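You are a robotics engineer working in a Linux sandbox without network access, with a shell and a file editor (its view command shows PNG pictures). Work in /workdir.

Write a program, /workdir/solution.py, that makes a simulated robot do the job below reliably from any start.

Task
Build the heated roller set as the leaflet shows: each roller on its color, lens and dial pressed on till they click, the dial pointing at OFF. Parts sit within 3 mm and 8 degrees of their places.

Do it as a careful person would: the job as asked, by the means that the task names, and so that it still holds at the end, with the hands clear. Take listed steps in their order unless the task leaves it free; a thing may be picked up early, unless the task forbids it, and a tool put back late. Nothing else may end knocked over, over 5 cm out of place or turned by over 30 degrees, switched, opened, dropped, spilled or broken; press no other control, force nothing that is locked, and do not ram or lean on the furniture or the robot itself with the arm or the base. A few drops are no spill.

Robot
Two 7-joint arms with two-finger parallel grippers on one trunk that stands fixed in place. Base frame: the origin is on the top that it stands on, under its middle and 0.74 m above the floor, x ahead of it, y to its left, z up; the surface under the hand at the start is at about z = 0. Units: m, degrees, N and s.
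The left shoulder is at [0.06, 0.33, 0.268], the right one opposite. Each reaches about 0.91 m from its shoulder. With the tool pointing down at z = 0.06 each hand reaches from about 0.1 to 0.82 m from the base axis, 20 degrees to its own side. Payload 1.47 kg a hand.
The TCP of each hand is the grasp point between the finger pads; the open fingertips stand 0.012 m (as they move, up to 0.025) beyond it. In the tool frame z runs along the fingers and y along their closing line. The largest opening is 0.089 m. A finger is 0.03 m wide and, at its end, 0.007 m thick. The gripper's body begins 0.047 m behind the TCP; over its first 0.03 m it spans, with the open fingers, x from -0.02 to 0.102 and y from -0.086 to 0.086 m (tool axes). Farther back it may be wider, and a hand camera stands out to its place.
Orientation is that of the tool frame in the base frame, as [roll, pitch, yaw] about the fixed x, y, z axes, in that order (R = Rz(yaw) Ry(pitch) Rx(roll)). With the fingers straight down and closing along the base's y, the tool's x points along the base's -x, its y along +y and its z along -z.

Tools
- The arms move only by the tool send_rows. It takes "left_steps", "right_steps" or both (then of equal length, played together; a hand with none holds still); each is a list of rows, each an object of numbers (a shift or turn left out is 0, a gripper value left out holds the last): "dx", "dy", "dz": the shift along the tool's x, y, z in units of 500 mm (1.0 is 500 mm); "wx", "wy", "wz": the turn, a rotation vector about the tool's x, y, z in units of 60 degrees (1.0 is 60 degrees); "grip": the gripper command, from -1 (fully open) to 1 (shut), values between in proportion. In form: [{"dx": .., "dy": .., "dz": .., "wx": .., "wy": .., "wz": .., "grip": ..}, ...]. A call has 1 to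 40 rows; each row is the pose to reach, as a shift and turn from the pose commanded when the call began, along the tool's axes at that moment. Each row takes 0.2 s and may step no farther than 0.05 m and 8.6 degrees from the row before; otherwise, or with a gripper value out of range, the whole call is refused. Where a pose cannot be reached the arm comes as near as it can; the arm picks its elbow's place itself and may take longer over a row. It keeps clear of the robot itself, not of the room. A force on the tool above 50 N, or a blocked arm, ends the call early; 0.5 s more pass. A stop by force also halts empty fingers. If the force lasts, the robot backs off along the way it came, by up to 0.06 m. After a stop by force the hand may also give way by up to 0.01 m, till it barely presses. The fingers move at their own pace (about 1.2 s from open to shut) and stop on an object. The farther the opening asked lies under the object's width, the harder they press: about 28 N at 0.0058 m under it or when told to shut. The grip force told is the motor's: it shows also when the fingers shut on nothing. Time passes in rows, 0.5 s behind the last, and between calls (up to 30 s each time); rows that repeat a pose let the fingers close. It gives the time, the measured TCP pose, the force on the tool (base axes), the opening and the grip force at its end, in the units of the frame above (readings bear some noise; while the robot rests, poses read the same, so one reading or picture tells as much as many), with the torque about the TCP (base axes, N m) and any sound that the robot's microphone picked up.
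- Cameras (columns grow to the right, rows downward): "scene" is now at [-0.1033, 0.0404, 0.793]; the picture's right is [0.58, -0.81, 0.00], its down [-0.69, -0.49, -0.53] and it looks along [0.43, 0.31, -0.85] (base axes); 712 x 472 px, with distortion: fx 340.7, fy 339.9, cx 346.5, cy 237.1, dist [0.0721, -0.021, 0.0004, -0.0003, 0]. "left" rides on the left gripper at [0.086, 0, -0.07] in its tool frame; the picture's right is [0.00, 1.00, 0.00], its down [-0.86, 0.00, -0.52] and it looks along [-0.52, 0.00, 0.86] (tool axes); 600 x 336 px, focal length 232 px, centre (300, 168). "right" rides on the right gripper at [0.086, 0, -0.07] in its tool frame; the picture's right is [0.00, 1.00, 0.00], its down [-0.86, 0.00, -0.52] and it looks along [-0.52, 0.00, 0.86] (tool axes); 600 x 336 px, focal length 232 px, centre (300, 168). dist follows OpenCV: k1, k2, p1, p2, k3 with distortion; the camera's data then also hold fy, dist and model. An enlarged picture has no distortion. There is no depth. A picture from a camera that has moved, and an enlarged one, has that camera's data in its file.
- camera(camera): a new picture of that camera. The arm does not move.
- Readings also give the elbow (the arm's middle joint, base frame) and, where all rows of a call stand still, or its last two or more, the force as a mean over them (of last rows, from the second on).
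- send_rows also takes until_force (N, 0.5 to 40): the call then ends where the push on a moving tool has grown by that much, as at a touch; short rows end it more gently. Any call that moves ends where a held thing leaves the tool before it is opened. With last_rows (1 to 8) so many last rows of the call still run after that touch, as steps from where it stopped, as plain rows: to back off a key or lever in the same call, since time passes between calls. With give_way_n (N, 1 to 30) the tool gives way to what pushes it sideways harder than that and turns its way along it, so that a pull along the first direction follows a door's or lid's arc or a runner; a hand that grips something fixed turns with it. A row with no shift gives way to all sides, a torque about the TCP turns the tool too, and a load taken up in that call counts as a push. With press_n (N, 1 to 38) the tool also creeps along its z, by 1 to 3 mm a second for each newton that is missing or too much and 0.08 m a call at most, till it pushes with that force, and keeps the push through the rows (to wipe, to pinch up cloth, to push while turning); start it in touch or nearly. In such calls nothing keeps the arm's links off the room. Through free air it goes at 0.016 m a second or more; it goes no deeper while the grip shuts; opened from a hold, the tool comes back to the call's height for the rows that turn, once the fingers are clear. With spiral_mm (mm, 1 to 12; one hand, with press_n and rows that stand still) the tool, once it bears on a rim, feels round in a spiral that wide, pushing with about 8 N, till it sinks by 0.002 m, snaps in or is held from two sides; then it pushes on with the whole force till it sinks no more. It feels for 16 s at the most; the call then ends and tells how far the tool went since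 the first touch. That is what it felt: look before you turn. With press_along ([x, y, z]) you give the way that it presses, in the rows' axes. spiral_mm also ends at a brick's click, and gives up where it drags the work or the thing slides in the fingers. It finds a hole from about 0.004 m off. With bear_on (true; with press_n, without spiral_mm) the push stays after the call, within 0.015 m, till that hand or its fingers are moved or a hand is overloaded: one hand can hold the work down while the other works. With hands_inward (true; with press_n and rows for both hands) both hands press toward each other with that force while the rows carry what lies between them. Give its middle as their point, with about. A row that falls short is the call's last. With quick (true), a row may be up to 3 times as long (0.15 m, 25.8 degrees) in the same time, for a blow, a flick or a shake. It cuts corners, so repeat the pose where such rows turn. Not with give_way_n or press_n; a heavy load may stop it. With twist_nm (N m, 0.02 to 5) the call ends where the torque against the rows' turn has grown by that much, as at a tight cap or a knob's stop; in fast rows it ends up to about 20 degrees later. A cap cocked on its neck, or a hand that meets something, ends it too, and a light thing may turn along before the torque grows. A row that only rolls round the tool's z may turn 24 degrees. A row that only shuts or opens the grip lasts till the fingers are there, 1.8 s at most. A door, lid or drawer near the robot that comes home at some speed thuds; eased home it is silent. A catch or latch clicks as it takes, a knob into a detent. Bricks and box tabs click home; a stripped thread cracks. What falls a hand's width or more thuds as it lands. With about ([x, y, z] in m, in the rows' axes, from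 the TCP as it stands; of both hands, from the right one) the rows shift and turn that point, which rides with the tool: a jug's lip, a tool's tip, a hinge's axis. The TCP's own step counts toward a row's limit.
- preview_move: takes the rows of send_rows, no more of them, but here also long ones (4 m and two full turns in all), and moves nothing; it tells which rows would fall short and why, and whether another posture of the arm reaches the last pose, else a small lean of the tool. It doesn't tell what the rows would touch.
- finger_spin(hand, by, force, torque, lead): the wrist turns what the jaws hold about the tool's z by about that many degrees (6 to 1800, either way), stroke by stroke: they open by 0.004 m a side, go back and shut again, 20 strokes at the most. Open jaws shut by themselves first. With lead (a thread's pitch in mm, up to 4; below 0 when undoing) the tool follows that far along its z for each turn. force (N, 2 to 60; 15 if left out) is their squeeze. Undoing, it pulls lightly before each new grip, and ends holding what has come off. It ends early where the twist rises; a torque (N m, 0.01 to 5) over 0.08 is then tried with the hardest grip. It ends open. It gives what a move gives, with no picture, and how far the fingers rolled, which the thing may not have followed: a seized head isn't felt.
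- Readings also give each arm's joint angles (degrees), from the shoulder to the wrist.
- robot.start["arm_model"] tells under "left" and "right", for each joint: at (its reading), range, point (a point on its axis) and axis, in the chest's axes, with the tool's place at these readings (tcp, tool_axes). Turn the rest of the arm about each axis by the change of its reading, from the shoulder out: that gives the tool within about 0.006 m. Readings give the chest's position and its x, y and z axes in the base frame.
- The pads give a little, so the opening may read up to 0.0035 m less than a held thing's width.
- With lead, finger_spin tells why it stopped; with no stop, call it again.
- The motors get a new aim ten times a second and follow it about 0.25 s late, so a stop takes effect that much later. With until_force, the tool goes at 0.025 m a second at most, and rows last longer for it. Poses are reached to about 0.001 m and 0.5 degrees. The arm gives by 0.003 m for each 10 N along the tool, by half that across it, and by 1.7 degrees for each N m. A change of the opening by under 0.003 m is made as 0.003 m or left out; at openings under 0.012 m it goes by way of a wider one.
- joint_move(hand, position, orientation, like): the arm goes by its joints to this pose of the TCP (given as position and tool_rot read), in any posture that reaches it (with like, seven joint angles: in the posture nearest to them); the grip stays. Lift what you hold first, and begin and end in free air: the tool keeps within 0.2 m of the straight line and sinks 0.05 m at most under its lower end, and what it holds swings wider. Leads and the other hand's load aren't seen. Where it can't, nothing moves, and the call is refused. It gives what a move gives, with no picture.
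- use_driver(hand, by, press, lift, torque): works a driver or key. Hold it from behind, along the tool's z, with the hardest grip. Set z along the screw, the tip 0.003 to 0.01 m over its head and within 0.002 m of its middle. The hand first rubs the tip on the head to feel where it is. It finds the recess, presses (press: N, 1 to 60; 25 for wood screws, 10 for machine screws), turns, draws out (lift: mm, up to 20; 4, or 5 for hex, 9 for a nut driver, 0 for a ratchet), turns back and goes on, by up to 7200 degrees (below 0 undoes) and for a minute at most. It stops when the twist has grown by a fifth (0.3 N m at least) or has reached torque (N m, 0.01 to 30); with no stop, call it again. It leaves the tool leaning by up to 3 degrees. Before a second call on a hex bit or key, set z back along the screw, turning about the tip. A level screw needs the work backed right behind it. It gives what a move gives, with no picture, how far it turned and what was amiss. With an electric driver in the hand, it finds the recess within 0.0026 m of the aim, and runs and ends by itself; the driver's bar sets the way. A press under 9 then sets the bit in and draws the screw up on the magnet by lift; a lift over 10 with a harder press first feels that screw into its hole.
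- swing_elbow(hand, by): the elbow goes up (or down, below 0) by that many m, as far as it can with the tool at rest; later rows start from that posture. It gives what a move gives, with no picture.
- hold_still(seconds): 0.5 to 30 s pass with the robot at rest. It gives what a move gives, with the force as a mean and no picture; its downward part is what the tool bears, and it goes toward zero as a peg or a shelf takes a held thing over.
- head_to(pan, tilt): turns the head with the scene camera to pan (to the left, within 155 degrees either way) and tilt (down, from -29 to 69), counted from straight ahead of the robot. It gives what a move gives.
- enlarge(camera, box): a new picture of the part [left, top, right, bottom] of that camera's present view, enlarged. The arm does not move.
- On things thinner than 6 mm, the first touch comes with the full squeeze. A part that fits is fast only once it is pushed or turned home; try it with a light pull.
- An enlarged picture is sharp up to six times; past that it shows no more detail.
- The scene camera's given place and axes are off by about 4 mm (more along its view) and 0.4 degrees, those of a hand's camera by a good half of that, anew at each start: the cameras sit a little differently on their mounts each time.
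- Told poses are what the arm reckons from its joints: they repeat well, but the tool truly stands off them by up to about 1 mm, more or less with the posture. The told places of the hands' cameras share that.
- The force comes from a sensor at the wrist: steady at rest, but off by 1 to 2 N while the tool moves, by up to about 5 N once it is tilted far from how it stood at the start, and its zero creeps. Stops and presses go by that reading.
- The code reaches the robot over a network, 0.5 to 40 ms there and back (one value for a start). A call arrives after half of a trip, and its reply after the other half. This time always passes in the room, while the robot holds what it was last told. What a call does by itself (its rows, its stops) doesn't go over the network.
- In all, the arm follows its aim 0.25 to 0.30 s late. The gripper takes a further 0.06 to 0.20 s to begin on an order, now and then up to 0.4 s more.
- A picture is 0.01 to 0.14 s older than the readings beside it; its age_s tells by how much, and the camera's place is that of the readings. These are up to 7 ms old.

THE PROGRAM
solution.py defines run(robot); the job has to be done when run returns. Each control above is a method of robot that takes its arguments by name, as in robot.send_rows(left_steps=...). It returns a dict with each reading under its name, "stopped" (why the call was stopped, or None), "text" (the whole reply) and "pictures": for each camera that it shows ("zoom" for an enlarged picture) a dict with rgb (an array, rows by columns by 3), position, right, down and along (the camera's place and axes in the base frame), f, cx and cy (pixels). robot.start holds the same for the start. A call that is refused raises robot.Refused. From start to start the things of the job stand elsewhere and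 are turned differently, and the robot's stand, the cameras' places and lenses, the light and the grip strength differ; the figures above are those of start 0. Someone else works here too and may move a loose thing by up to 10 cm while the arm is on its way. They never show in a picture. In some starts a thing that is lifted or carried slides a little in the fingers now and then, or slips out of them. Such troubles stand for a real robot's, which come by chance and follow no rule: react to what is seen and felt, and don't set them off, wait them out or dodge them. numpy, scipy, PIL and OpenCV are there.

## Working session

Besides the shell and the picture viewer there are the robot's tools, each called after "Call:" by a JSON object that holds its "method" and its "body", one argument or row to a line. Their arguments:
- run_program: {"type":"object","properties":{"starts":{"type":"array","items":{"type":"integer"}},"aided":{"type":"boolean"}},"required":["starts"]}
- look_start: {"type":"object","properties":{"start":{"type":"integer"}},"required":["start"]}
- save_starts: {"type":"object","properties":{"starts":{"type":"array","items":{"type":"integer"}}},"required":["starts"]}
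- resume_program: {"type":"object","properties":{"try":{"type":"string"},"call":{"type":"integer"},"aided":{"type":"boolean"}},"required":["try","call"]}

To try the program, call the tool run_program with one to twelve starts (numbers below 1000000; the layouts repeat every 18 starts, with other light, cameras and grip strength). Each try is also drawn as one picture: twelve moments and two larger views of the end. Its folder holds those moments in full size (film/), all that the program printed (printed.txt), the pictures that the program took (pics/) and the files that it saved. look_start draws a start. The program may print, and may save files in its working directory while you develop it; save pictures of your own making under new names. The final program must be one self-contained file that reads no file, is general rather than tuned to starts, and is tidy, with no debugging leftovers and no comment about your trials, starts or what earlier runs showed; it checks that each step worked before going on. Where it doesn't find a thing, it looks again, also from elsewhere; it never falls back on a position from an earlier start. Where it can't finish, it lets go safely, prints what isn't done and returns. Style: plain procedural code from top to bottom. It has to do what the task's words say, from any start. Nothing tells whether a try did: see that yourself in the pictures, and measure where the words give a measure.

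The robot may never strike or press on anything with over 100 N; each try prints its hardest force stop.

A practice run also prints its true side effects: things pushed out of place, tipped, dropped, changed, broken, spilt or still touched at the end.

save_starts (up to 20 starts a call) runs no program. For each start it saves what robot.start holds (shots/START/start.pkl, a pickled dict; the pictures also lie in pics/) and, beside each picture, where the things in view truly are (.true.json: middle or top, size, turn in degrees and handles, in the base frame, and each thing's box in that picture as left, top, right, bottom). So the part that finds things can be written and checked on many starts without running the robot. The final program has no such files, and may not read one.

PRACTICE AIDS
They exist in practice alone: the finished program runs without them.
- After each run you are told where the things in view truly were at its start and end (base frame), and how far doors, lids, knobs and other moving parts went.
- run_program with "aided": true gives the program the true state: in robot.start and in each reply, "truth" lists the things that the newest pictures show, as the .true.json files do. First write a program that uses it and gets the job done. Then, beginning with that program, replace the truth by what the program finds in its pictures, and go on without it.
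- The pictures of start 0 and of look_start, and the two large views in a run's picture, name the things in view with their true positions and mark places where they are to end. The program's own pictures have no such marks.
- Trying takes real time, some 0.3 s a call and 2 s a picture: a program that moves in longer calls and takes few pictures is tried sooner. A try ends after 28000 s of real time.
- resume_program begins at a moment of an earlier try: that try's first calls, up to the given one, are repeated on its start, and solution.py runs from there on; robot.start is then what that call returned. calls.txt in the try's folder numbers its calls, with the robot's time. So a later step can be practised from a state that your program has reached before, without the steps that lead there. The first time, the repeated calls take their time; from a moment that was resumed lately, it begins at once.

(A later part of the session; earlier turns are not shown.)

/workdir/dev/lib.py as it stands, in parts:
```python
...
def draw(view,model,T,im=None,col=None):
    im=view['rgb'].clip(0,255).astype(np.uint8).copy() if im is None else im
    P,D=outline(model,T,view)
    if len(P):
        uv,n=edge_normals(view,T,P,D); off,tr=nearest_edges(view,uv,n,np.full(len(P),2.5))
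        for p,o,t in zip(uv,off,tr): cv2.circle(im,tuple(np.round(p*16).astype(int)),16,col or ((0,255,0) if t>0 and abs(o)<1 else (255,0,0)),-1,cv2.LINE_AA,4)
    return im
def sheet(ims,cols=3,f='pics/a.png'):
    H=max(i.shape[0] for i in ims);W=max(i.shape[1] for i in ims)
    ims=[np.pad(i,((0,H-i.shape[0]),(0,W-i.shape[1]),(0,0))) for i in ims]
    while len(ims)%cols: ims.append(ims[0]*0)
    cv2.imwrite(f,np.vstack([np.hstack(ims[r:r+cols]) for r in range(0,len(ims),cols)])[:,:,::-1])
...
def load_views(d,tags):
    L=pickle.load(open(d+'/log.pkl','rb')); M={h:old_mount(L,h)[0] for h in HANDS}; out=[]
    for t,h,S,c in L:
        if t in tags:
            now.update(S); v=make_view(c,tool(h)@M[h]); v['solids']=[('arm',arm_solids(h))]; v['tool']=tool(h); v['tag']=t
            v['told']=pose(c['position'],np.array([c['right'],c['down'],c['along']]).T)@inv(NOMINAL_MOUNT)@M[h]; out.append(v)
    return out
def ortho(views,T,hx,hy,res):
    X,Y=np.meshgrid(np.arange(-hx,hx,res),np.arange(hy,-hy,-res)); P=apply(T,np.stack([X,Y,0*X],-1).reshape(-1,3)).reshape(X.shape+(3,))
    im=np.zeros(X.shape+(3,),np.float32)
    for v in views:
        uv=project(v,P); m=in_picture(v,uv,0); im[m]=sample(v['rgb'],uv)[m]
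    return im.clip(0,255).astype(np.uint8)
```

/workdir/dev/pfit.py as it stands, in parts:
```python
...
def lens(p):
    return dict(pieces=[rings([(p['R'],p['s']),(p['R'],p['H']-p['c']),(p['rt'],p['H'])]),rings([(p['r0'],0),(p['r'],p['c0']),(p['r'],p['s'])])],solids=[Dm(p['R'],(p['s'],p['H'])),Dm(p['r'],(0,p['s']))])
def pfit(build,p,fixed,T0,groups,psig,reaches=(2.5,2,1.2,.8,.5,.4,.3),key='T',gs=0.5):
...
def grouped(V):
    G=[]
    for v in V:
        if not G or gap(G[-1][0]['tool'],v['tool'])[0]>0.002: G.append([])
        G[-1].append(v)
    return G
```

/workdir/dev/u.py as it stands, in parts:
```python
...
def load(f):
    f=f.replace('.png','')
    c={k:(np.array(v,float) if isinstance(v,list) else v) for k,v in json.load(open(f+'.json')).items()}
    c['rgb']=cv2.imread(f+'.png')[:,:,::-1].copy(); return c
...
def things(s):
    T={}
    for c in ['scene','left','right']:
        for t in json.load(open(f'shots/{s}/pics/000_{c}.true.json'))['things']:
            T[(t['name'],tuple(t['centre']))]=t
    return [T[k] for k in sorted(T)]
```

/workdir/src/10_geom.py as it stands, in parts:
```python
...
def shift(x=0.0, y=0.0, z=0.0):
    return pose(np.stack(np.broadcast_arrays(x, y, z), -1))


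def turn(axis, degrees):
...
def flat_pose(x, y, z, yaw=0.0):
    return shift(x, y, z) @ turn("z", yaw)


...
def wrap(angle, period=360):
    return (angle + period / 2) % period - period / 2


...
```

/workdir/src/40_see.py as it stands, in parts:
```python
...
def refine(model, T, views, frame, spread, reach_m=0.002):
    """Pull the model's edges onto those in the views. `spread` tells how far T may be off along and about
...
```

View /workdir/start0/pics/000_scene.png

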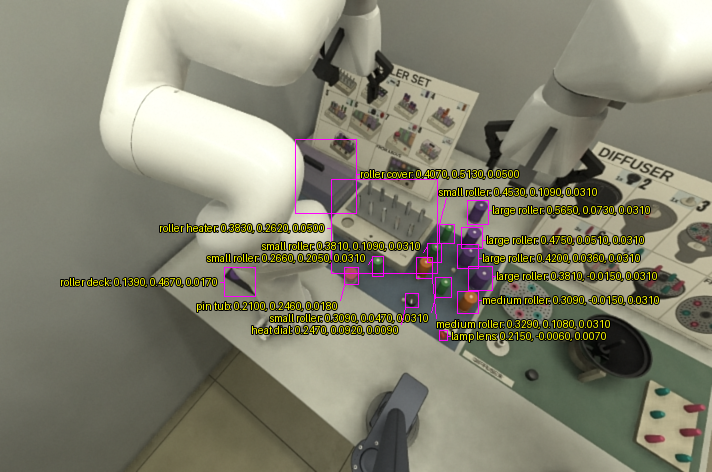

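```bash
cd /workdir && cat > dev/t19.py <<'E'
exec(open('dev/pfit.py').read())
ims=[]
for s in (0,18):
    V=load_views(f'runs/014_start{s}',['deck','cover','tub','small','medium','large','dial','lens'])
    g=lambda t: grouped([v for v in V if v['tag']==t])
    flat=np.array([3,3,.3,.01,.01,.01])
    for n,R,P in (('small',11.5,(0.266,0.205)),('medium',14.5,(0.309,-0.015)),('large',17.5,(0.381,-0.015))):
        G=g(n); m,Ts=pfit(roller,dict(R=R,H=62,dot=3.5,c=0.7,ft=4,fb=4,rb=R-1),[],flat_pose(*P,0),G,flat)
        if s==0 and n!='medium': ims+=[draw(G[k][0],m,Ts[k]) for k in range(len(G))][:3]
    G=g('tub'); m,Ts=pfit(tub,dict(R=16.5,H=35,c=0.7,ft=8,rb=15.5,cb=1.5),[],flat_pose(0.21,0.246,0),G,flat)
    if s==0: ims+=[draw(G[k][0],m,Ts[k]) for k in range(len(G))]
    G=g('dial'); m,Ts=pfit(dial,dict(R=14,H=16.5,c=0.7,rb=14,dz=0.3,m0=4,m1=12,mw=1.2),[],flat_pose(0.247,0.092,0,108),G,np.array([3,3,.3,.01,.01,3]))
    if s==0: ims+=[draw(G[k][0],m,Ts[k]) for k in range(len(G))]
sheet(ims)
E
python dev/t19.py
```

```text
roller {'R': 11.47, 'H': 61.96, 'dot': 3.53, 'c': 0.94, 'ft': 4.08, 'fb': 4.52, 'rb': 10.75} rms 0.4
 pose [266.043 204.533   0.169] -0.0 0.0 offs [[0.04, 0.74, 0.12], [-0.04, -0.74, -0.06]]
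roller {'R': 14.24, 'H': 61.44, 'dot': 3.55, 'c': -0.27, 'ft': 3.55, 'fb': 4.57, 'rb': 13.57} rms 0.21
 pose [309.37  -15.453   0.476] 0.0 0.0 offs [[0.13, -0.04, -0.05], [-0.07, 0.07, 0.16], [-0.05, -0.02, 0.04]]
roller {'R': 17.17, 'H': 61.57, 'dot': 3.53, 'c': -0.35, 'ft': 3.6, 'fb': 4.68, 'rb': 16.57} rms 0.18
 pose [381.303 -15.254   0.317] -0.0 0.0 offs [[0.01, 0.08, -0.06], [0.02, 0.09, 0.09], [-0.03, -0.17, 0.06]]
tub {'R': 16.6, 'H': 34.48, 'c': -0.02, 'ft': 6.39, 'rb': 16.02, 'cb': 1.23} rms 0.19
 pose [210.395 245.933  -0.018] 0.0 0.0 offs [[0.08, 0.02, -0.0], [-0.08, -0.02, -0.0]]
dial {'R': 13.61, 'H': 16.6, 'c': 0.39, 'rb': 14.01, 'dz': 0.5, 'm0': 2.18, 'm1': 12.31, 'mw': 1.29} rms 0.21
 pose [247.226  91.664   0.319] 108.47 0.0 offs [[0.05, 0.1, -0.01], [-0.05, -0.1, 0.11]]
roller {'R': 11.52, 'H': 61.79, 'dot': 3.55, 'c': 1.0, 'ft': 4.04, 'fb': 4.23, 'rb': 10.58} rms 0.15
 pose [266.014 205.347   0.125] 0.0 0.0 offs [[-0.05, -0.05, -0.02], [0.05, 0.05, 0.05]]
roller {'R': 14.47, 'H': 61.93, 'dot': 3.55, 'c': 0.92, 'ft': 4.15, 'fb': 4.21, 'rb': 13.56} rms 0.18
 pose [309.044 -15.464   0.074] 0.0 0.0 offs [[0.04, -0.07, 0.0], [-0.05, -0.06, 0.07], [0.01, 0.14, -0.05]]
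roller {'R': 17.32, 'H': 61.69, 'dot': 3.53, 'c': 0.11, 'ft': 3.86, 'fb': 4.46, 'rb': 16.56} rms 0.17
 pose [381.205 -15.552   0.127] 0.0 0.0 offs [[0.08, -0.09, -0.0], [-0.07, -0.06, -0.03], [-0.02, 0.15, 0.07]]
tub {'R': 16.57, 'H': 34.74, 'c': 0.08, 'ft': 6.54, 'rb': 15.8, 'cb': 1.23} rms 0.22
 pose [210.346 245.661  -0.005] 0.0 0.0 offs [[-0.01, -0.04, 0.07], [0.01, 0.03, -0.07]]
dial {'R': 13.93, 'H': 16.87, 'c': 1.12, 'rb': 13.98, 'dz': 0.42, 'm0': 1.92, 'm1': 12.72, 'mw': 1.3} rms 0.17
 pose [247.329  91.959   0.167] 107.58 0.0 offs [[0.16, -0.07, 0.01], [-0.16, 0.07, 0.05]]
```

View /workdir/pics/a.png

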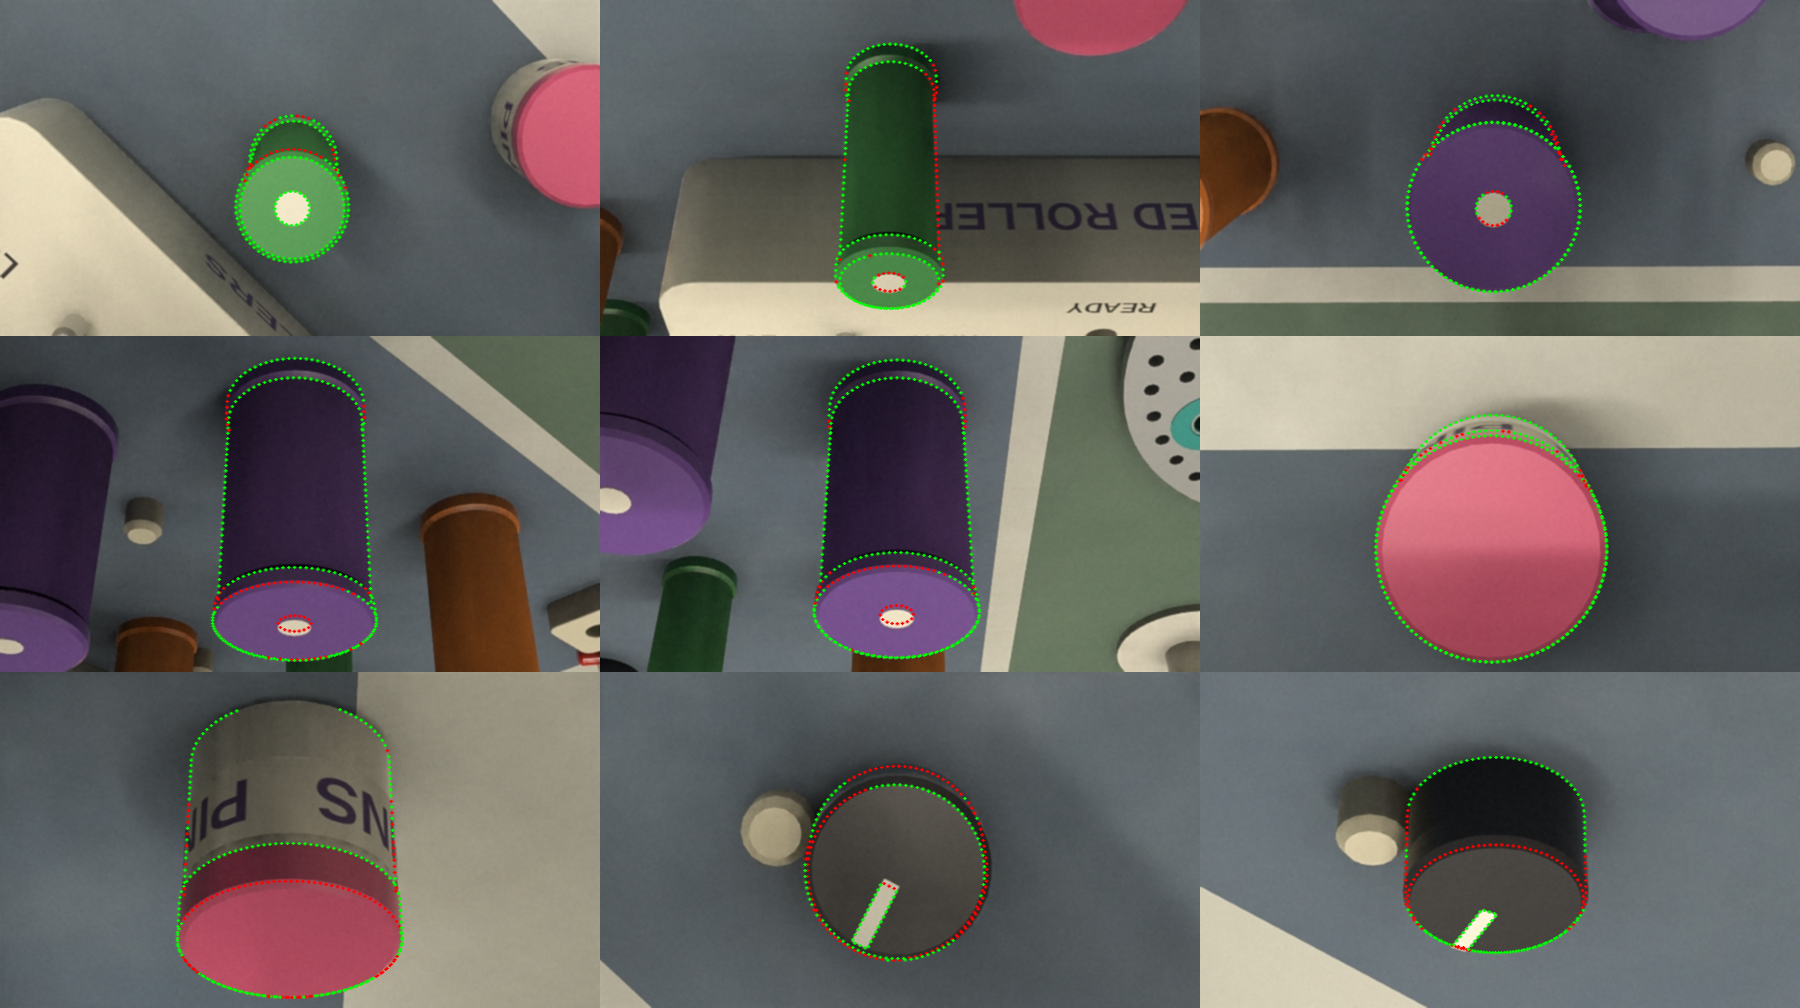

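```bash
cd /workdir && cat > dev/t20.py <<'E'
exec(open('dev/pfit.py').read())
ims=[]
for s in (0,18):
    V=load_views(f'runs/014_start{s}',['deck','cover','lens'])
    g=lambda t: grouped([v for v in V if v['tag']==t])
    G=g('deck'); 
    best=None
    for ax in (2,-2):
      for ay in (0,):
        T0=flat_pose(0.139,0.467,0.004,-176)@turn('y',ax)
        m,Ts=pfit(deck,dict(a=106,b=52,cr=6,t=5,h=26,fa=30,fb=2.5,L=19,M=16,S=13,ri=7.5,pitch=40,row=28),['pitch','row'],T0,G,np.array([3,3,3,2,2,2]),reaches=(4,3,2.5,2,1.2,.8,.5,.4,.3))
    if s==0: ims+=[draw(G[k][j],m,Ts[k]) for k in range(len(G)) for j in (0,5)][:6]
    G=g('cover'); m,Ts=pfit(cover,dict(a=110,b=56,h=84,H=99,ha=35,hb=6.5,e=2,c=2),[],flat_pose(0.407,0.513,0,-92),G,np.array([3,3,.3,.01,.01,2]))
    if s==0: ims+=[draw(G[k][j],m,Ts[k]) for k in range(len(G)) for j in (0,5)][:6]
sheet(ims)
E
python dev/t20.py
```

```text
deck {'a': 105.63, 'b': 51.89, 'cr': 4.18, 't': 4.72, 'h': 26.61, 'fa': 29.72, 'fb': 2.78, 'L': 19.04, 'M': 16.09, 'S': 13.07, 'ri': 7.9, 'pitch': 40.0, 'row': 28.0} rms 0.17
 pose [139.013 467.574   3.928] -175.64 2.06 offs [[-0.41, 0.19, 0.1], [0.17, -0.17, -0.05], [0.24, -0.01, -0.05]]
deck {'a': 106.42, 'b': 51.77, 'cr': 5.91, 't': 6.63, 'h': 28.74, 'fa': 29.25, 'fb': 2.86, 'L': 19.23, 'M': 15.99, 'S': 13.6, 'ri': 7.76, 'pitch': 40.0, 'row': 28.0} rms 0.21
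 pose [138.517 467.384   1.877] -175.83 0.46 offs [[-0.26, 0.24, -0.06], [0.2, -0.24, 0.04], [0.06, 0.0, 0.01]]
cover {'a': 110.16, 'b': 56.07, 'h': 81.6, 'H': 99.42, 'ha': 34.69, 'hb': 6.66, 'e': 2.07, 'c': 2.91} rms 0.2
 pose [407.237 513.727  -0.058] -91.97 0.0 offs [[0.05, 0.14, -0.02], [-0.16, 0.04, -0.02], [0.02, -0.1, -0.01], [0.08, -0.07, 0.03]]
deck {'a': 105.55, 'b': 51.88, 'cr': 3.94, 't': 4.82, 'h': 26.64, 'fa': 29.63, 'fb': 2.83, 'L': 19.05, 'M': 16.11, 'S': 13.09, 'ri': 7.88, 'pitch': 40.0, 'row': 28.0} rms 0.17
 pose [139.098 467.417   3.388] -175.62 2.0 offs [[0.15, 0.17, -0.03], [-0.19, -0.0, 0.01], [0.03, -0.17, 0.01]]
deck {'a': 106.39, 'b': 51.73, 'cr': 4.92, 't': 6.37, 'h': 28.41, 'fa': 29.14, 'fb': 2.86, 'L': 19.2, 'M': 15.99, 'S': 13.58, 'ri': 7.79, 'pitch': 40.0, 'row': 28.0} rms 0.22
 pose [138.796 467.344   2.004] -175.79 0.35 offs [[0.18, 0.18, -0.24], [-0.12, -0.04, 0.1], [-0.06, -0.14, 0.13]]
cover {'a': 110.03, 'b': 55.82, 'h': 81.55, 'H': 99.41, 'ha': 34.72, 'hb': 6.65, 'e': 2.25, 'c': 2.04} rms 0.2
 pose [407.267 513.498  -0.094] -91.97 0.0 offs [[0.07, 0.21, 0.01], [-0.1, 0.01, -0.1], [-0.05, -0.06, 0.01], [0.09, -0.16, 0.05]]
```

View /workdir/pics/a.png

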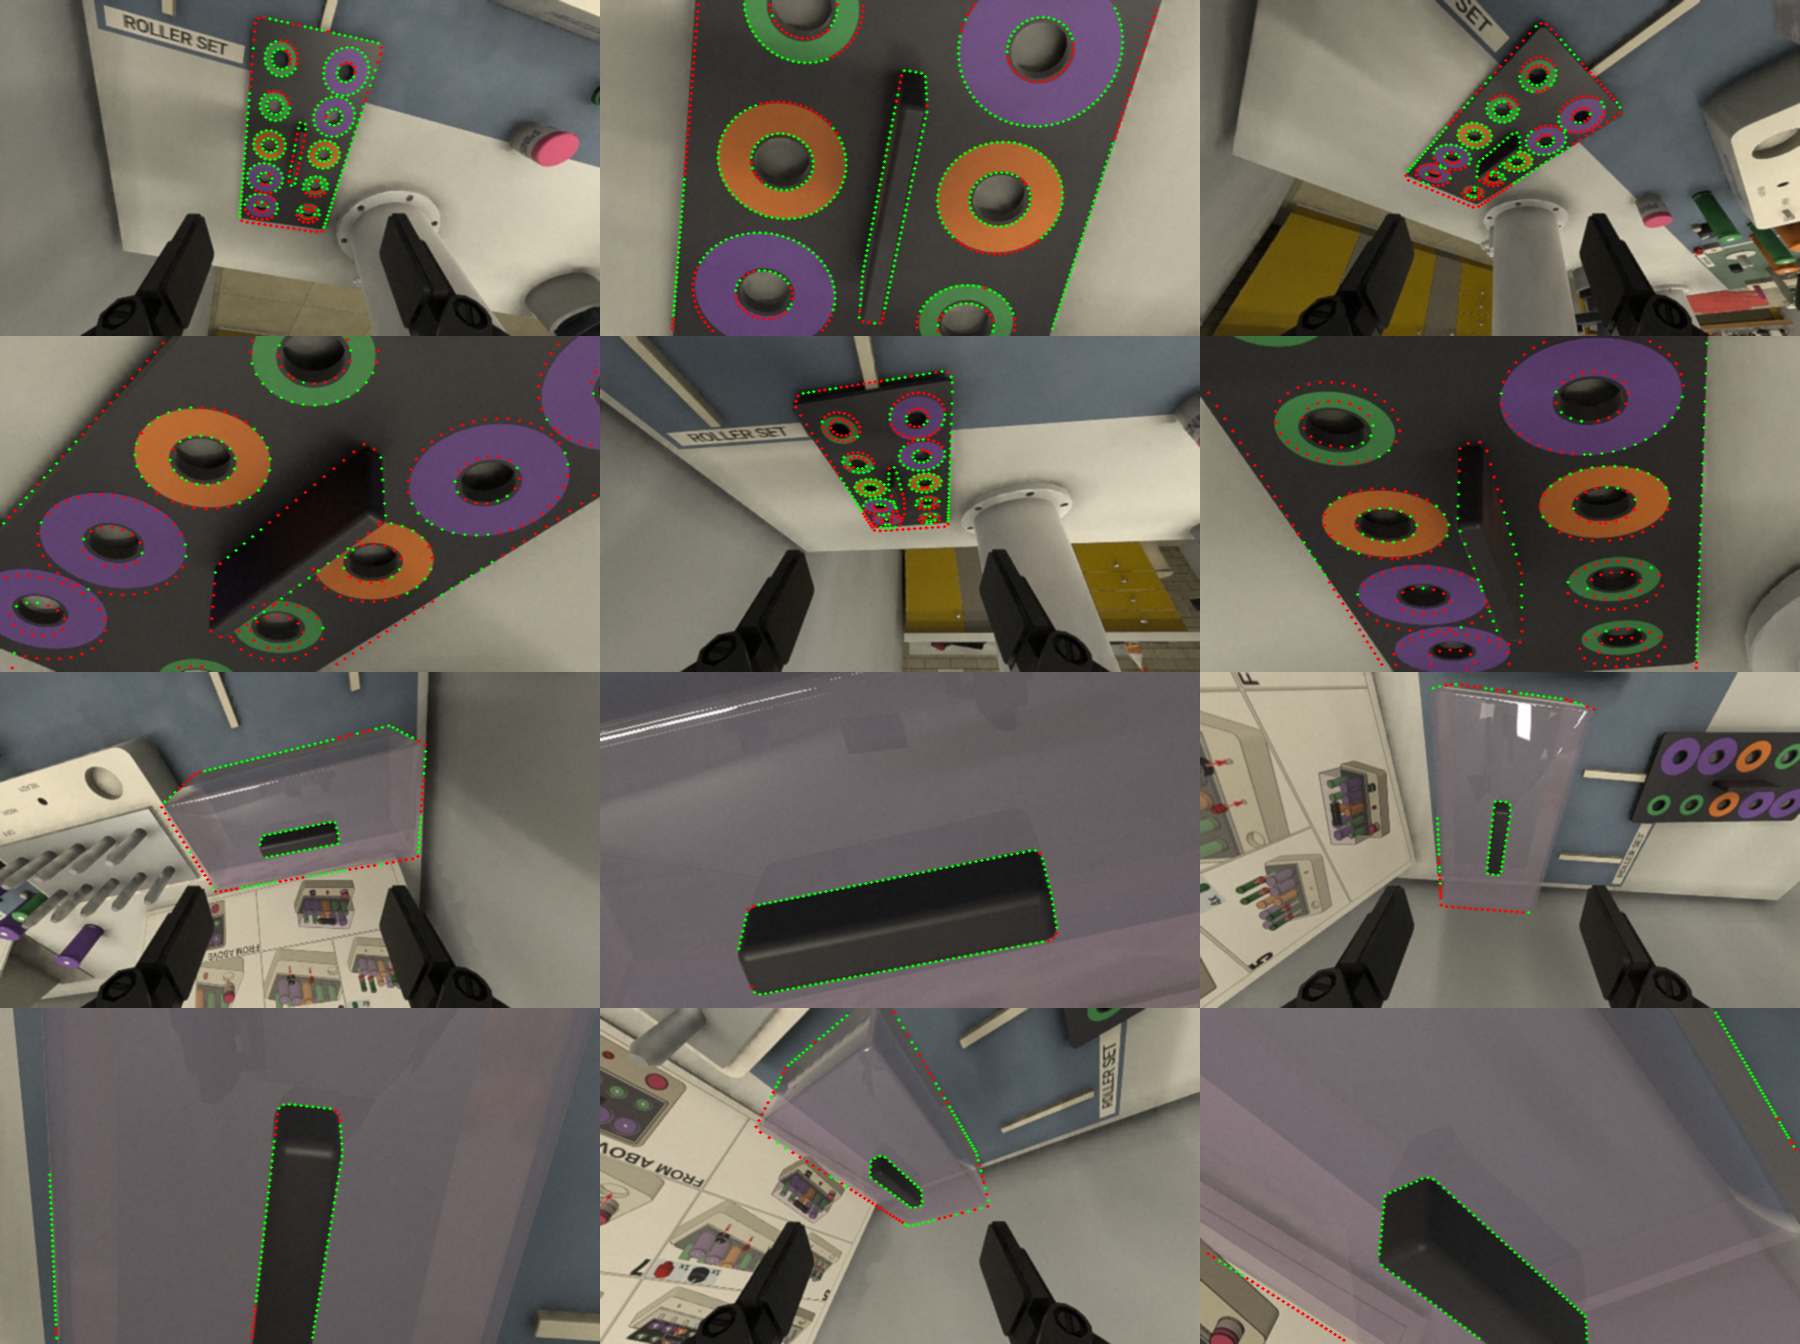

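```bash
cd /workdir && cat > dev/t21.py <<'E'
exec(open('dev/pfit.py').read())
ims=[]
for s in (0,18):
    V=load_views(f'runs/014_start{s}',['lens'])
    G=grouped(V)
    for a in (56,146,236,326):
        T0=flat_pose(0.215,-0.006,0.007,a)@turn('y',90)@shift(z=-0.01)
        m=lens(dict(R=7,s=7,H=20,c=1.5,rt=5.5,r0=3,c0=1,r=4))
        T,sup=refine(m,T0,V,T0@shift(z=0.01),(0.0003,0.002,0.002,5,0.1,0.1),0.003); print(a,sup)
        if a==56 or sup>best[0]: best=(sup,T)
    m,Ts=pfit(lens,dict(R=7,s=7,H=20,c=1.5,rt=5.5,r0=3,c0=1,r=4),[],best[1],G,np.array([3,3,.3,.01,.01,3]))
    ims+=[cv2.resize(draw(G[k][0],m,Ts[k])[68:268,150:450],None,fx=2,fy=2) for k in range(len(G))]
    ims+=[cv2.resize(G[k][0]['rgb'].astype(np.uint8)[68:268,150:450],None,fx=2,fy=2) for k in range(len(G))] if s==0 else []
sheet(ims,len(G))
E
python dev/t21.py
```

```text
56 0.30726256983240224
146 0.14207650273224043
236 0.5
326 0.11038961038961038
lens {'R': 6.94, 's': 7.01, 'H': 18.87, 'c': 2.64, 'rt': 4.68, 'r0': 2.99, 'c0': 0.89, 'r': 4.01} rms 0.19
 pose [221.433   1.901   7.386] 54.12 90.01 offs [[0.03, 0.03, 0.0], [-0.03, -0.03, 0.01]]
56 0.34806629834254144
146 0.10106382978723404
236 0.5027322404371585
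326 0.11320754716981132
lens {'R': 6.87, 's': 7.08, 'H': 18.96, 'c': 2.07, 'rt': 4.49, 'r0': 2.81, 'c0': 0.86, 'r': 3.94} rms 0.2
 pose [220.7     2.346   6.802] 57.93 90.01 offs [[0.05, 0.06, -0.01], [-0.05, -0.06, 0.03]]
```

View /workdir/pics/a.png

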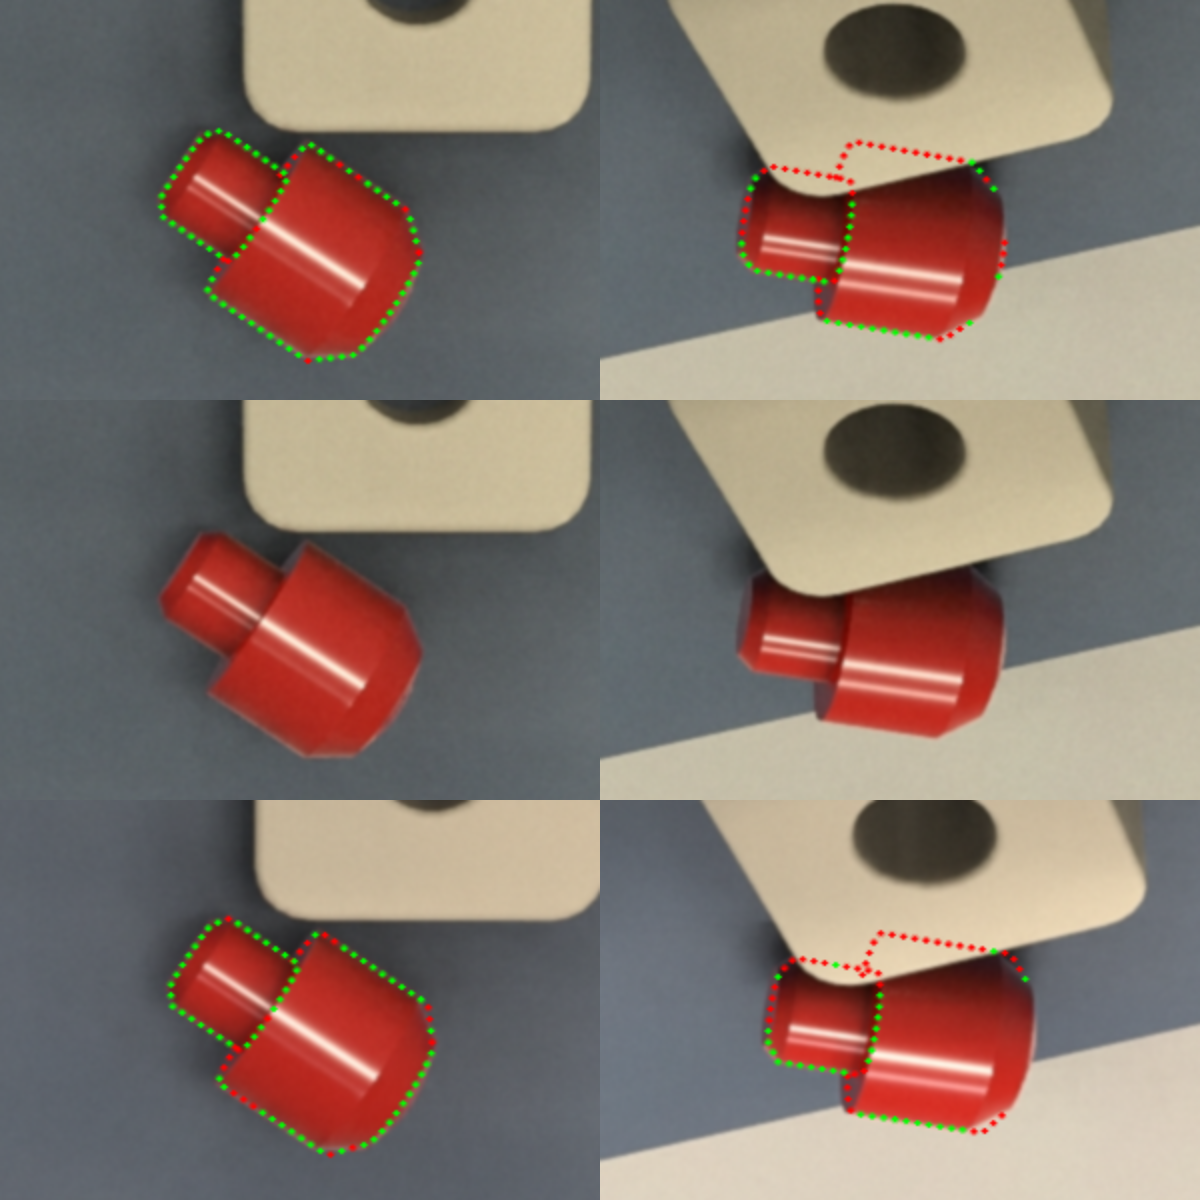

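```bash
cd /workdir && cat > dev/t22.py <<'E'
import pickle,numpy as np,cv2
ims=[]
for s in (0,11,16):
    L=pickle.load(open(f'runs/013_start{s}/log.pkl','rb'))
    r=[l[3]['rgb'] for l in L if l[0]=='survey']
    while len(r)<4: r.append(r[0]*0)
    ims.append(np.vstack(r))
cv2.imwrite('pics/a.png',np.hstack(ims)[:,:,::-1])
E
python dev/t22.py; python - <<'E'
exec(open('/workdir/dev/u.py').read())
import os; os.chdir('/workdir')
names=set()
for s in range(18):
    T=things(s); names|={t['name'] for t in T}
print(names)
E
cat tab.py; ls runs/013_start0; cat runs/013_start0/printed.txt
```

```text
{'air baffle', 'roller set leaflet', 'roller deck', 'small roller', 'face plate', 'heat dial', 'lamp lens', 'pin tub', 'medium roller', 'roller heater', 'large roller', 'roller cover'}
import json,pickle,glob,sys
import numpy as np, cv2
ims=[]
for s in range(18):
    d=pickle.load(open(f'shots/{s}/start.pkl','rb'))
    T={}
    for c in ['scene','left','right']:
        for t in json.load(open(f'shots/{s}/pics/000_{c}.true.json'))['things']:
            T[(t['name'],tuple(t['centre']))]=t
    print('---',s,d['left_position'],d['right_position'],d['head pan, tilt'],d['left_joint angles'],d['right_joint angles'])
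    for k in sorted(T): 
        t=T[k]; print('   ',t['name'],t['centre'],t['size'],t['yaw'],t['tilt'],t['foot_top_z'])
    ims.append(d['pictures']['scene']['rgb'])
for j in range(3):
    m=np.vstack([np.hstack(ims[6*j+2*i:6*j+2*i+2]) for i in range(3)])
    cv2.imwrite(f'pics/m{j}.png',m[:,:,::-1])
calls.txt
film
film.png
log.pkl
pics
printed.txt
solution.py
look [0.33 0.36 0.  ] 100 53 [ -5.1 -33.4  19.4 126.4 -11.2  93.6 110.6]
look [0.33 0.17 0.  ] 80 40 [ 15.1 -19.1  30.4 113.6  -9.8  96.1 123. ]
look [ 0.33 -0.03  0.  ] 80 59 [ 69.5  19.7  -6.4  70.6 -11.9 108.3 141.3]
look [0.2 0.3 0. ] 15 86 [  6.3 -55.5  -1.1 139.4  -1.8  93.1  20.4]
```

View /workdir/pics/a.png

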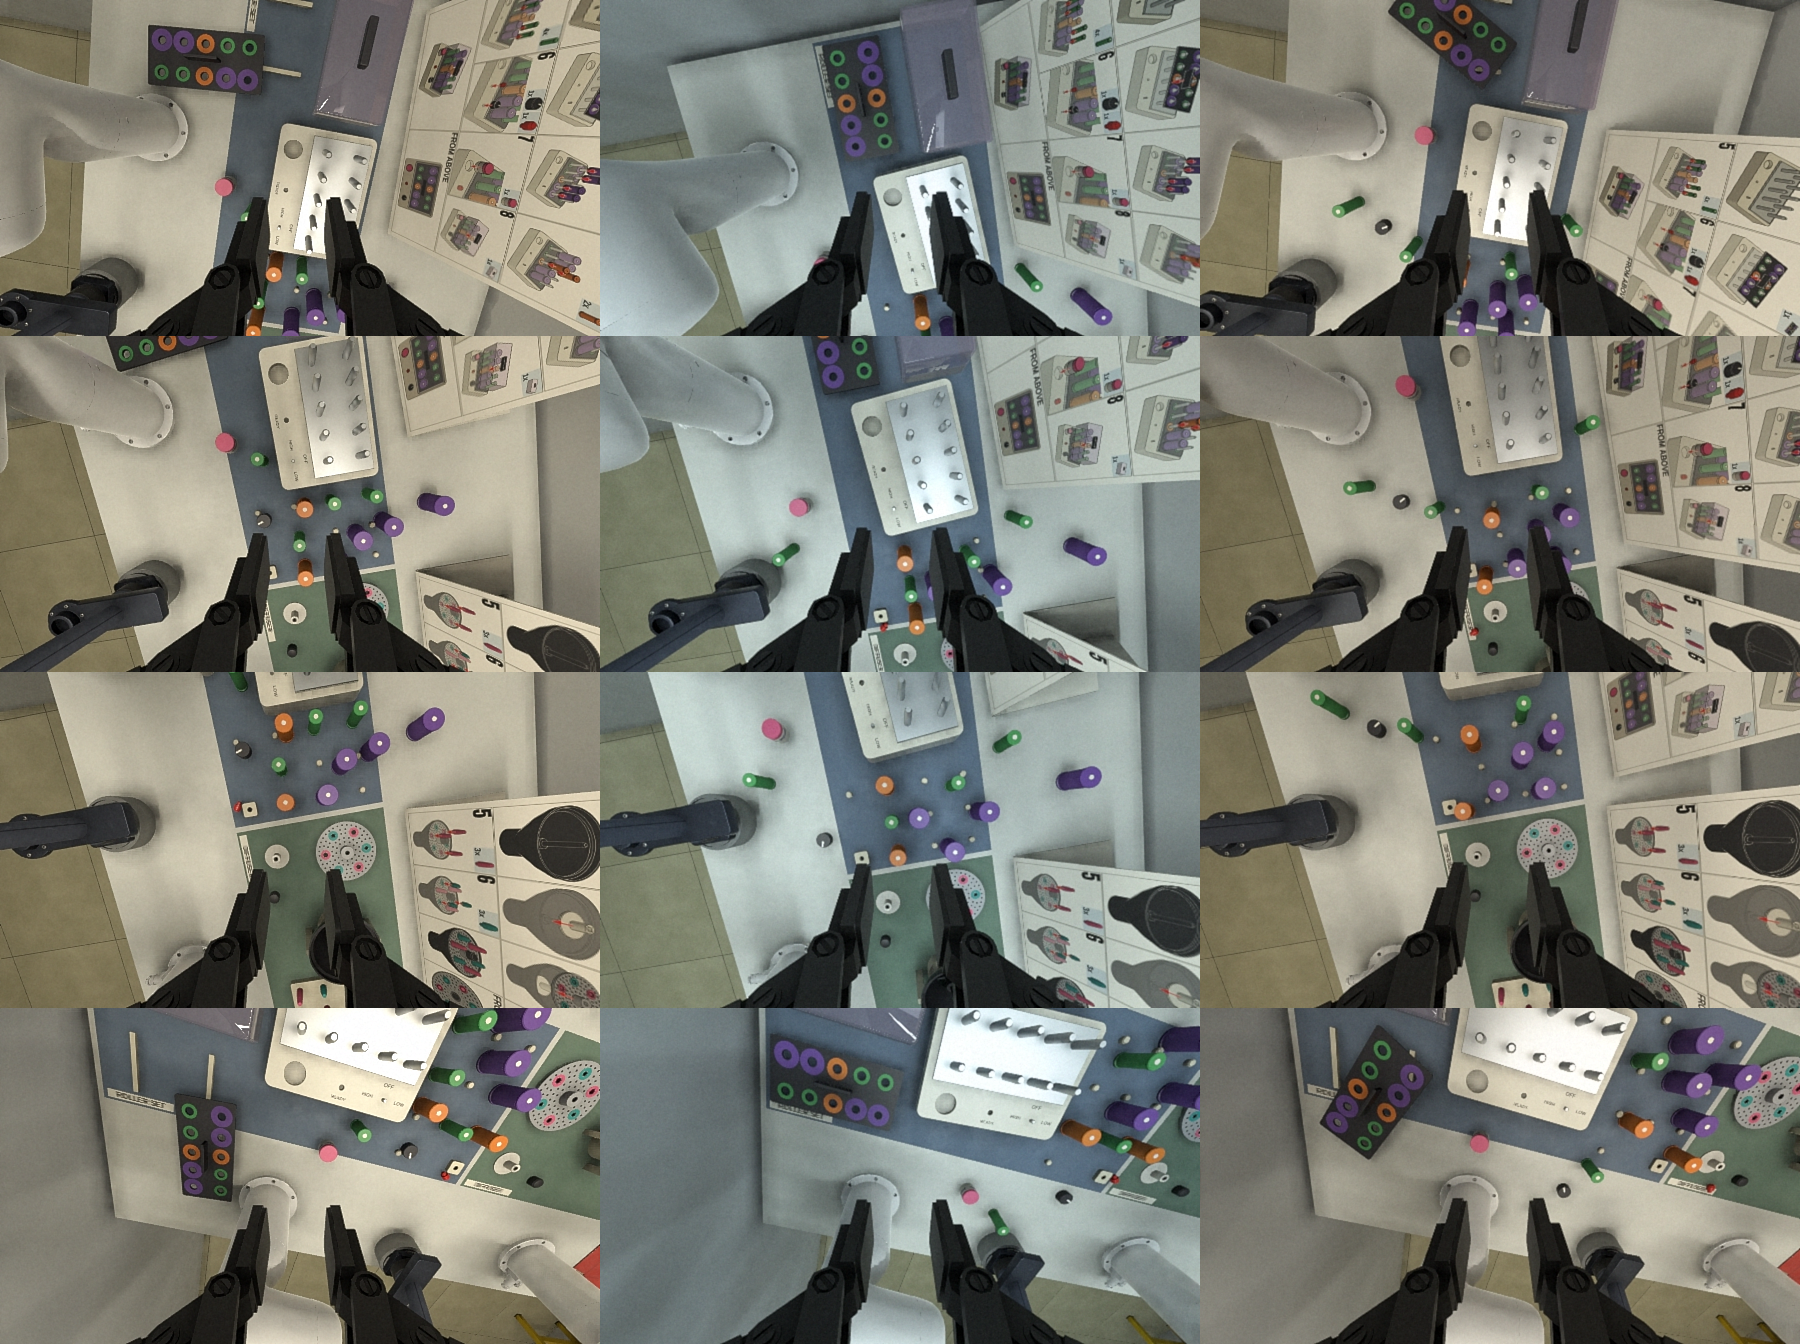

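```bash
cd /workdir && cat > dev/t23.py <<'E'
exec(open('dev/lib.py').read())
def things(s):
    T={}
    for c in ['scene','left','right']:
        for t in json.load(open(f'shots/{s}/pics/000_{c}.true.json'))['things']: T[(t['name'],tuple(t['centre']))]=t
    return [T[k] for k in sorted(T)]
for s in range(18):
    print(s,[(t['name'],t['centre'],t['size'],t['yaw'],t['tilt']) for t in things(s)+things(s+18) if t['name'] in('roller set leaflet',)][:1])
s=16
V=load_views(f'runs/013_start{s}',['survey','start'])
t=[t for t in things(s)+things(s+18) if 'leaflet' in t['name']][0]
F=flat_pose(t['centre'][0],t['centre'][1],0,t['yaw']); print(t)
best=[]
for lean in range(20,46,2):
  for fx in np.arange(-0.11,-0.07,0.004):
    P=flat_pose(t['centre'][0],t['centre'][1],0,wrap(t['yaw'],90))@shift(fx,0,0)@turn('y',lean)@turn('z',-90)@turn('x',90)@shift(y=0.15)
    I=[ortho([v],P,0.2,0.15,0.002).astype(float).mean(2) for v in V[2:4]]
    m=(I[0]>40)&(I[1]>40)
    best.append((np.corrcoef(I[0][m],I[1][m])[0,1],lean,fx))
best.sort(reverse=True); print(best[:6])
_,lean,fx=best[0]
P=flat_pose(t['centre'][0],t['centre'][1],0,wrap(t['yaw'],90))@shift(fx,0,0)@turn('y',lean)@turn('z',-90)@turn('x',90)@shift(y=0.15)
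sheet([ortho([v],P,0.25,0.2,0.001) for v in V[:5]],3)
E
python dev/t23.py
```

```text
0 []
1 []
2 []
3 []
4 []
5 [('roller set leaflet', [0.624, 0.262, 0.133], [0.42, 0.193, 0.265], -87.0, 0)]
6 [('roller set leaflet', [0.654, 0.335, 0.133], [0.42, 0.193, 0.265], -91.0, 0)]
7 []
8 []
9 []
10 [('roller set leaflet', [0.655, 0.307, 0.133], [0.42, 0.193, 0.265], -93.0, 0)]
11 []
12 [('roller set leaflet', [0.551, 0.313, 0.133], [0.42, 0.193, 0.265], -86.0, 0)]
13 [('roller set leaflet', [0.586, 0.3, 0.133], [0.42, 0.193, 0.265], -90.0, 0)]
14 []
15 []
16 [('roller set leaflet', [0.635, 0.199, 0.133], [0.42, 0.193, 0.265], -88.0, 0)]
17 [('roller set leaflet', [0.631, 0.388, 0.133], [0.42, 0.193, 0.265], -91.0, 0)]
{'name': 'roller set leaflet', 'centre': [0.635, 0.199, 0.133], 'size': [0.42, 0.193, 0.265], 'yaw': -88.0, 'tilt': 0, 'foot_top_z': [0.0, 0.265], 'box': [264, 156, 555, 336]}
[(np.float64(0.9692208237572414), 30, np.float64(-0.09799999999999999)), (np.float64(0.9605337770942854), 28, np.float64(-0.09399999999999999)), (np.float64(0.9545975728891339), 32, np.float64(-0.106)), (np.float64(0.9540568886409866), 30, np.float64(-0.102)), (np.float64(0.9537299992970475), 32, np.float64(-0.102)), (np.float64(0.9469291315864322), 28, np.float64(-0.08999999999999998))]
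```

View /workdir/pics/a.png

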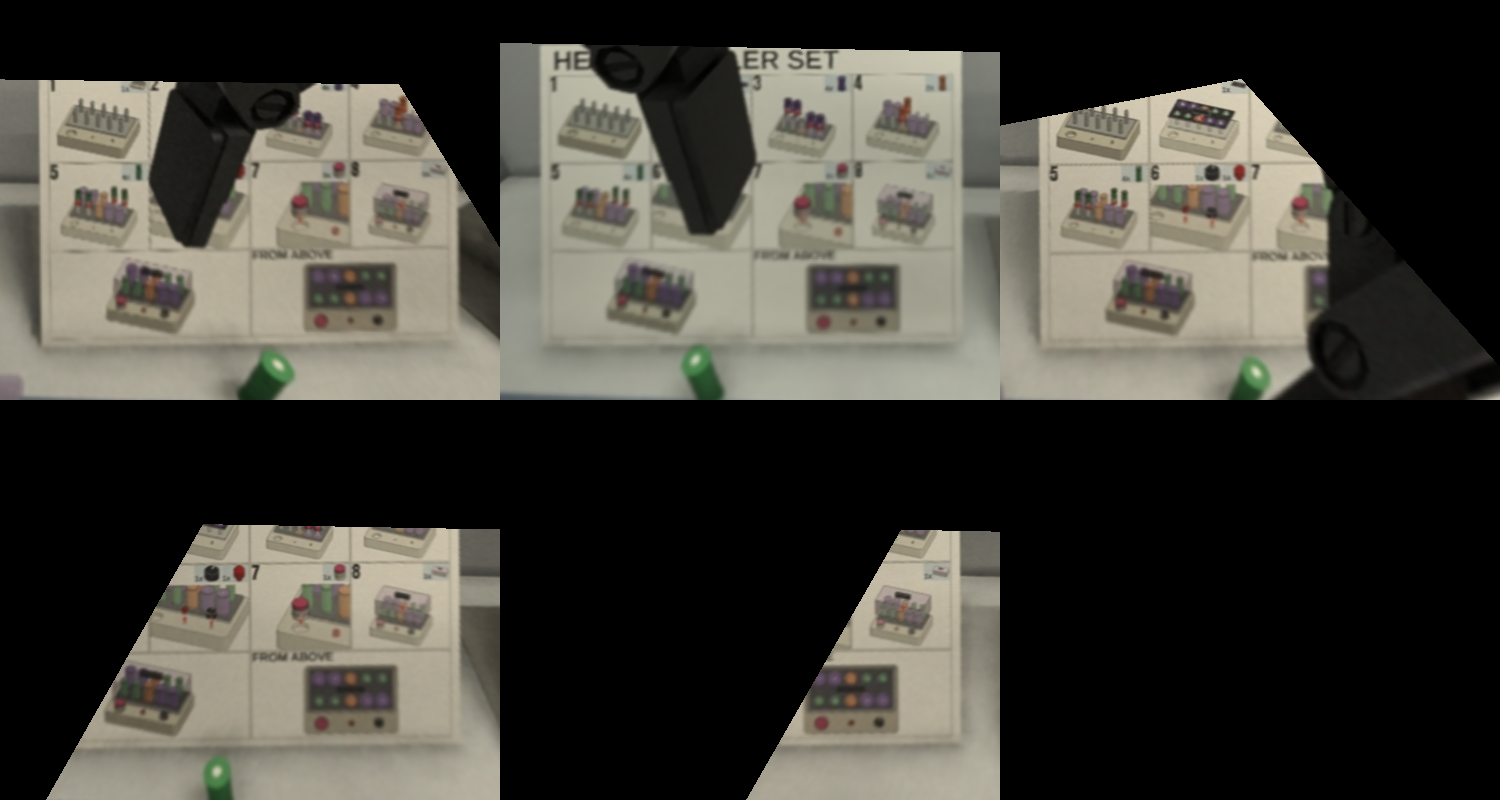

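```bash
cd /workdir && cat > dev/t24.py <<'E'
exec(open('dev/lib.py').read())
ims=[]
for s in (0,11,16):
  V=load_views(f'runs/013_start{s}',['survey','start'])
  best=[]
  for fx in np.arange(0.38,0.62,0.006):
   for yaw in (-4,-2,0,2,4):
    P=flat_pose(fx,-0.25,0,yaw)@turn('y',30)@turn('z',-90)@turn('x',90)@shift(y=0.1)
    I=[ortho([v],P,0.15,0.09,0.003).astype(float).mean(2) for v in V[3:5]]
    m=(I[0]>0)&(I[1]>0)
    if m.sum()>1500: best.append((round(np.corrcoef(I[0][m],I[1][m])[0,1],3),round(fx,3),yaw))
  best.sort(reverse=True); print(best[:3])
  _,fx,yaw=best[0]
  P=flat_pose(fx,-0.25,0,yaw)@turn('y',30)@turn('z',-90)@turn('x',90)@shift(y=0.15)
  ims+=[ortho([v],P,0.3,0.2,0.001) for v in (V[1],V[3],V[4])]
sheet(ims,3)
E
python dev/t24.py
```

```text
[(np.float64(0.796), np.float64(0.536), 4), (np.float64(0.779), np.float64(0.53), 2), (np.float64(0.767), np.float64(0.53), 4)]
[(np.float64(0.598), np.float64(0.536), 4), (np.float64(0.59), np.float64(0.53), 2), (np.float64(0.587), np.float64(0.53), 0)]
[(np.float64(0.703), np.float64(0.536), 4), (np.float64(0.686), np.float64(0.53), 2), (np.float64(0.679), np.float64(0.536), 2)]
```

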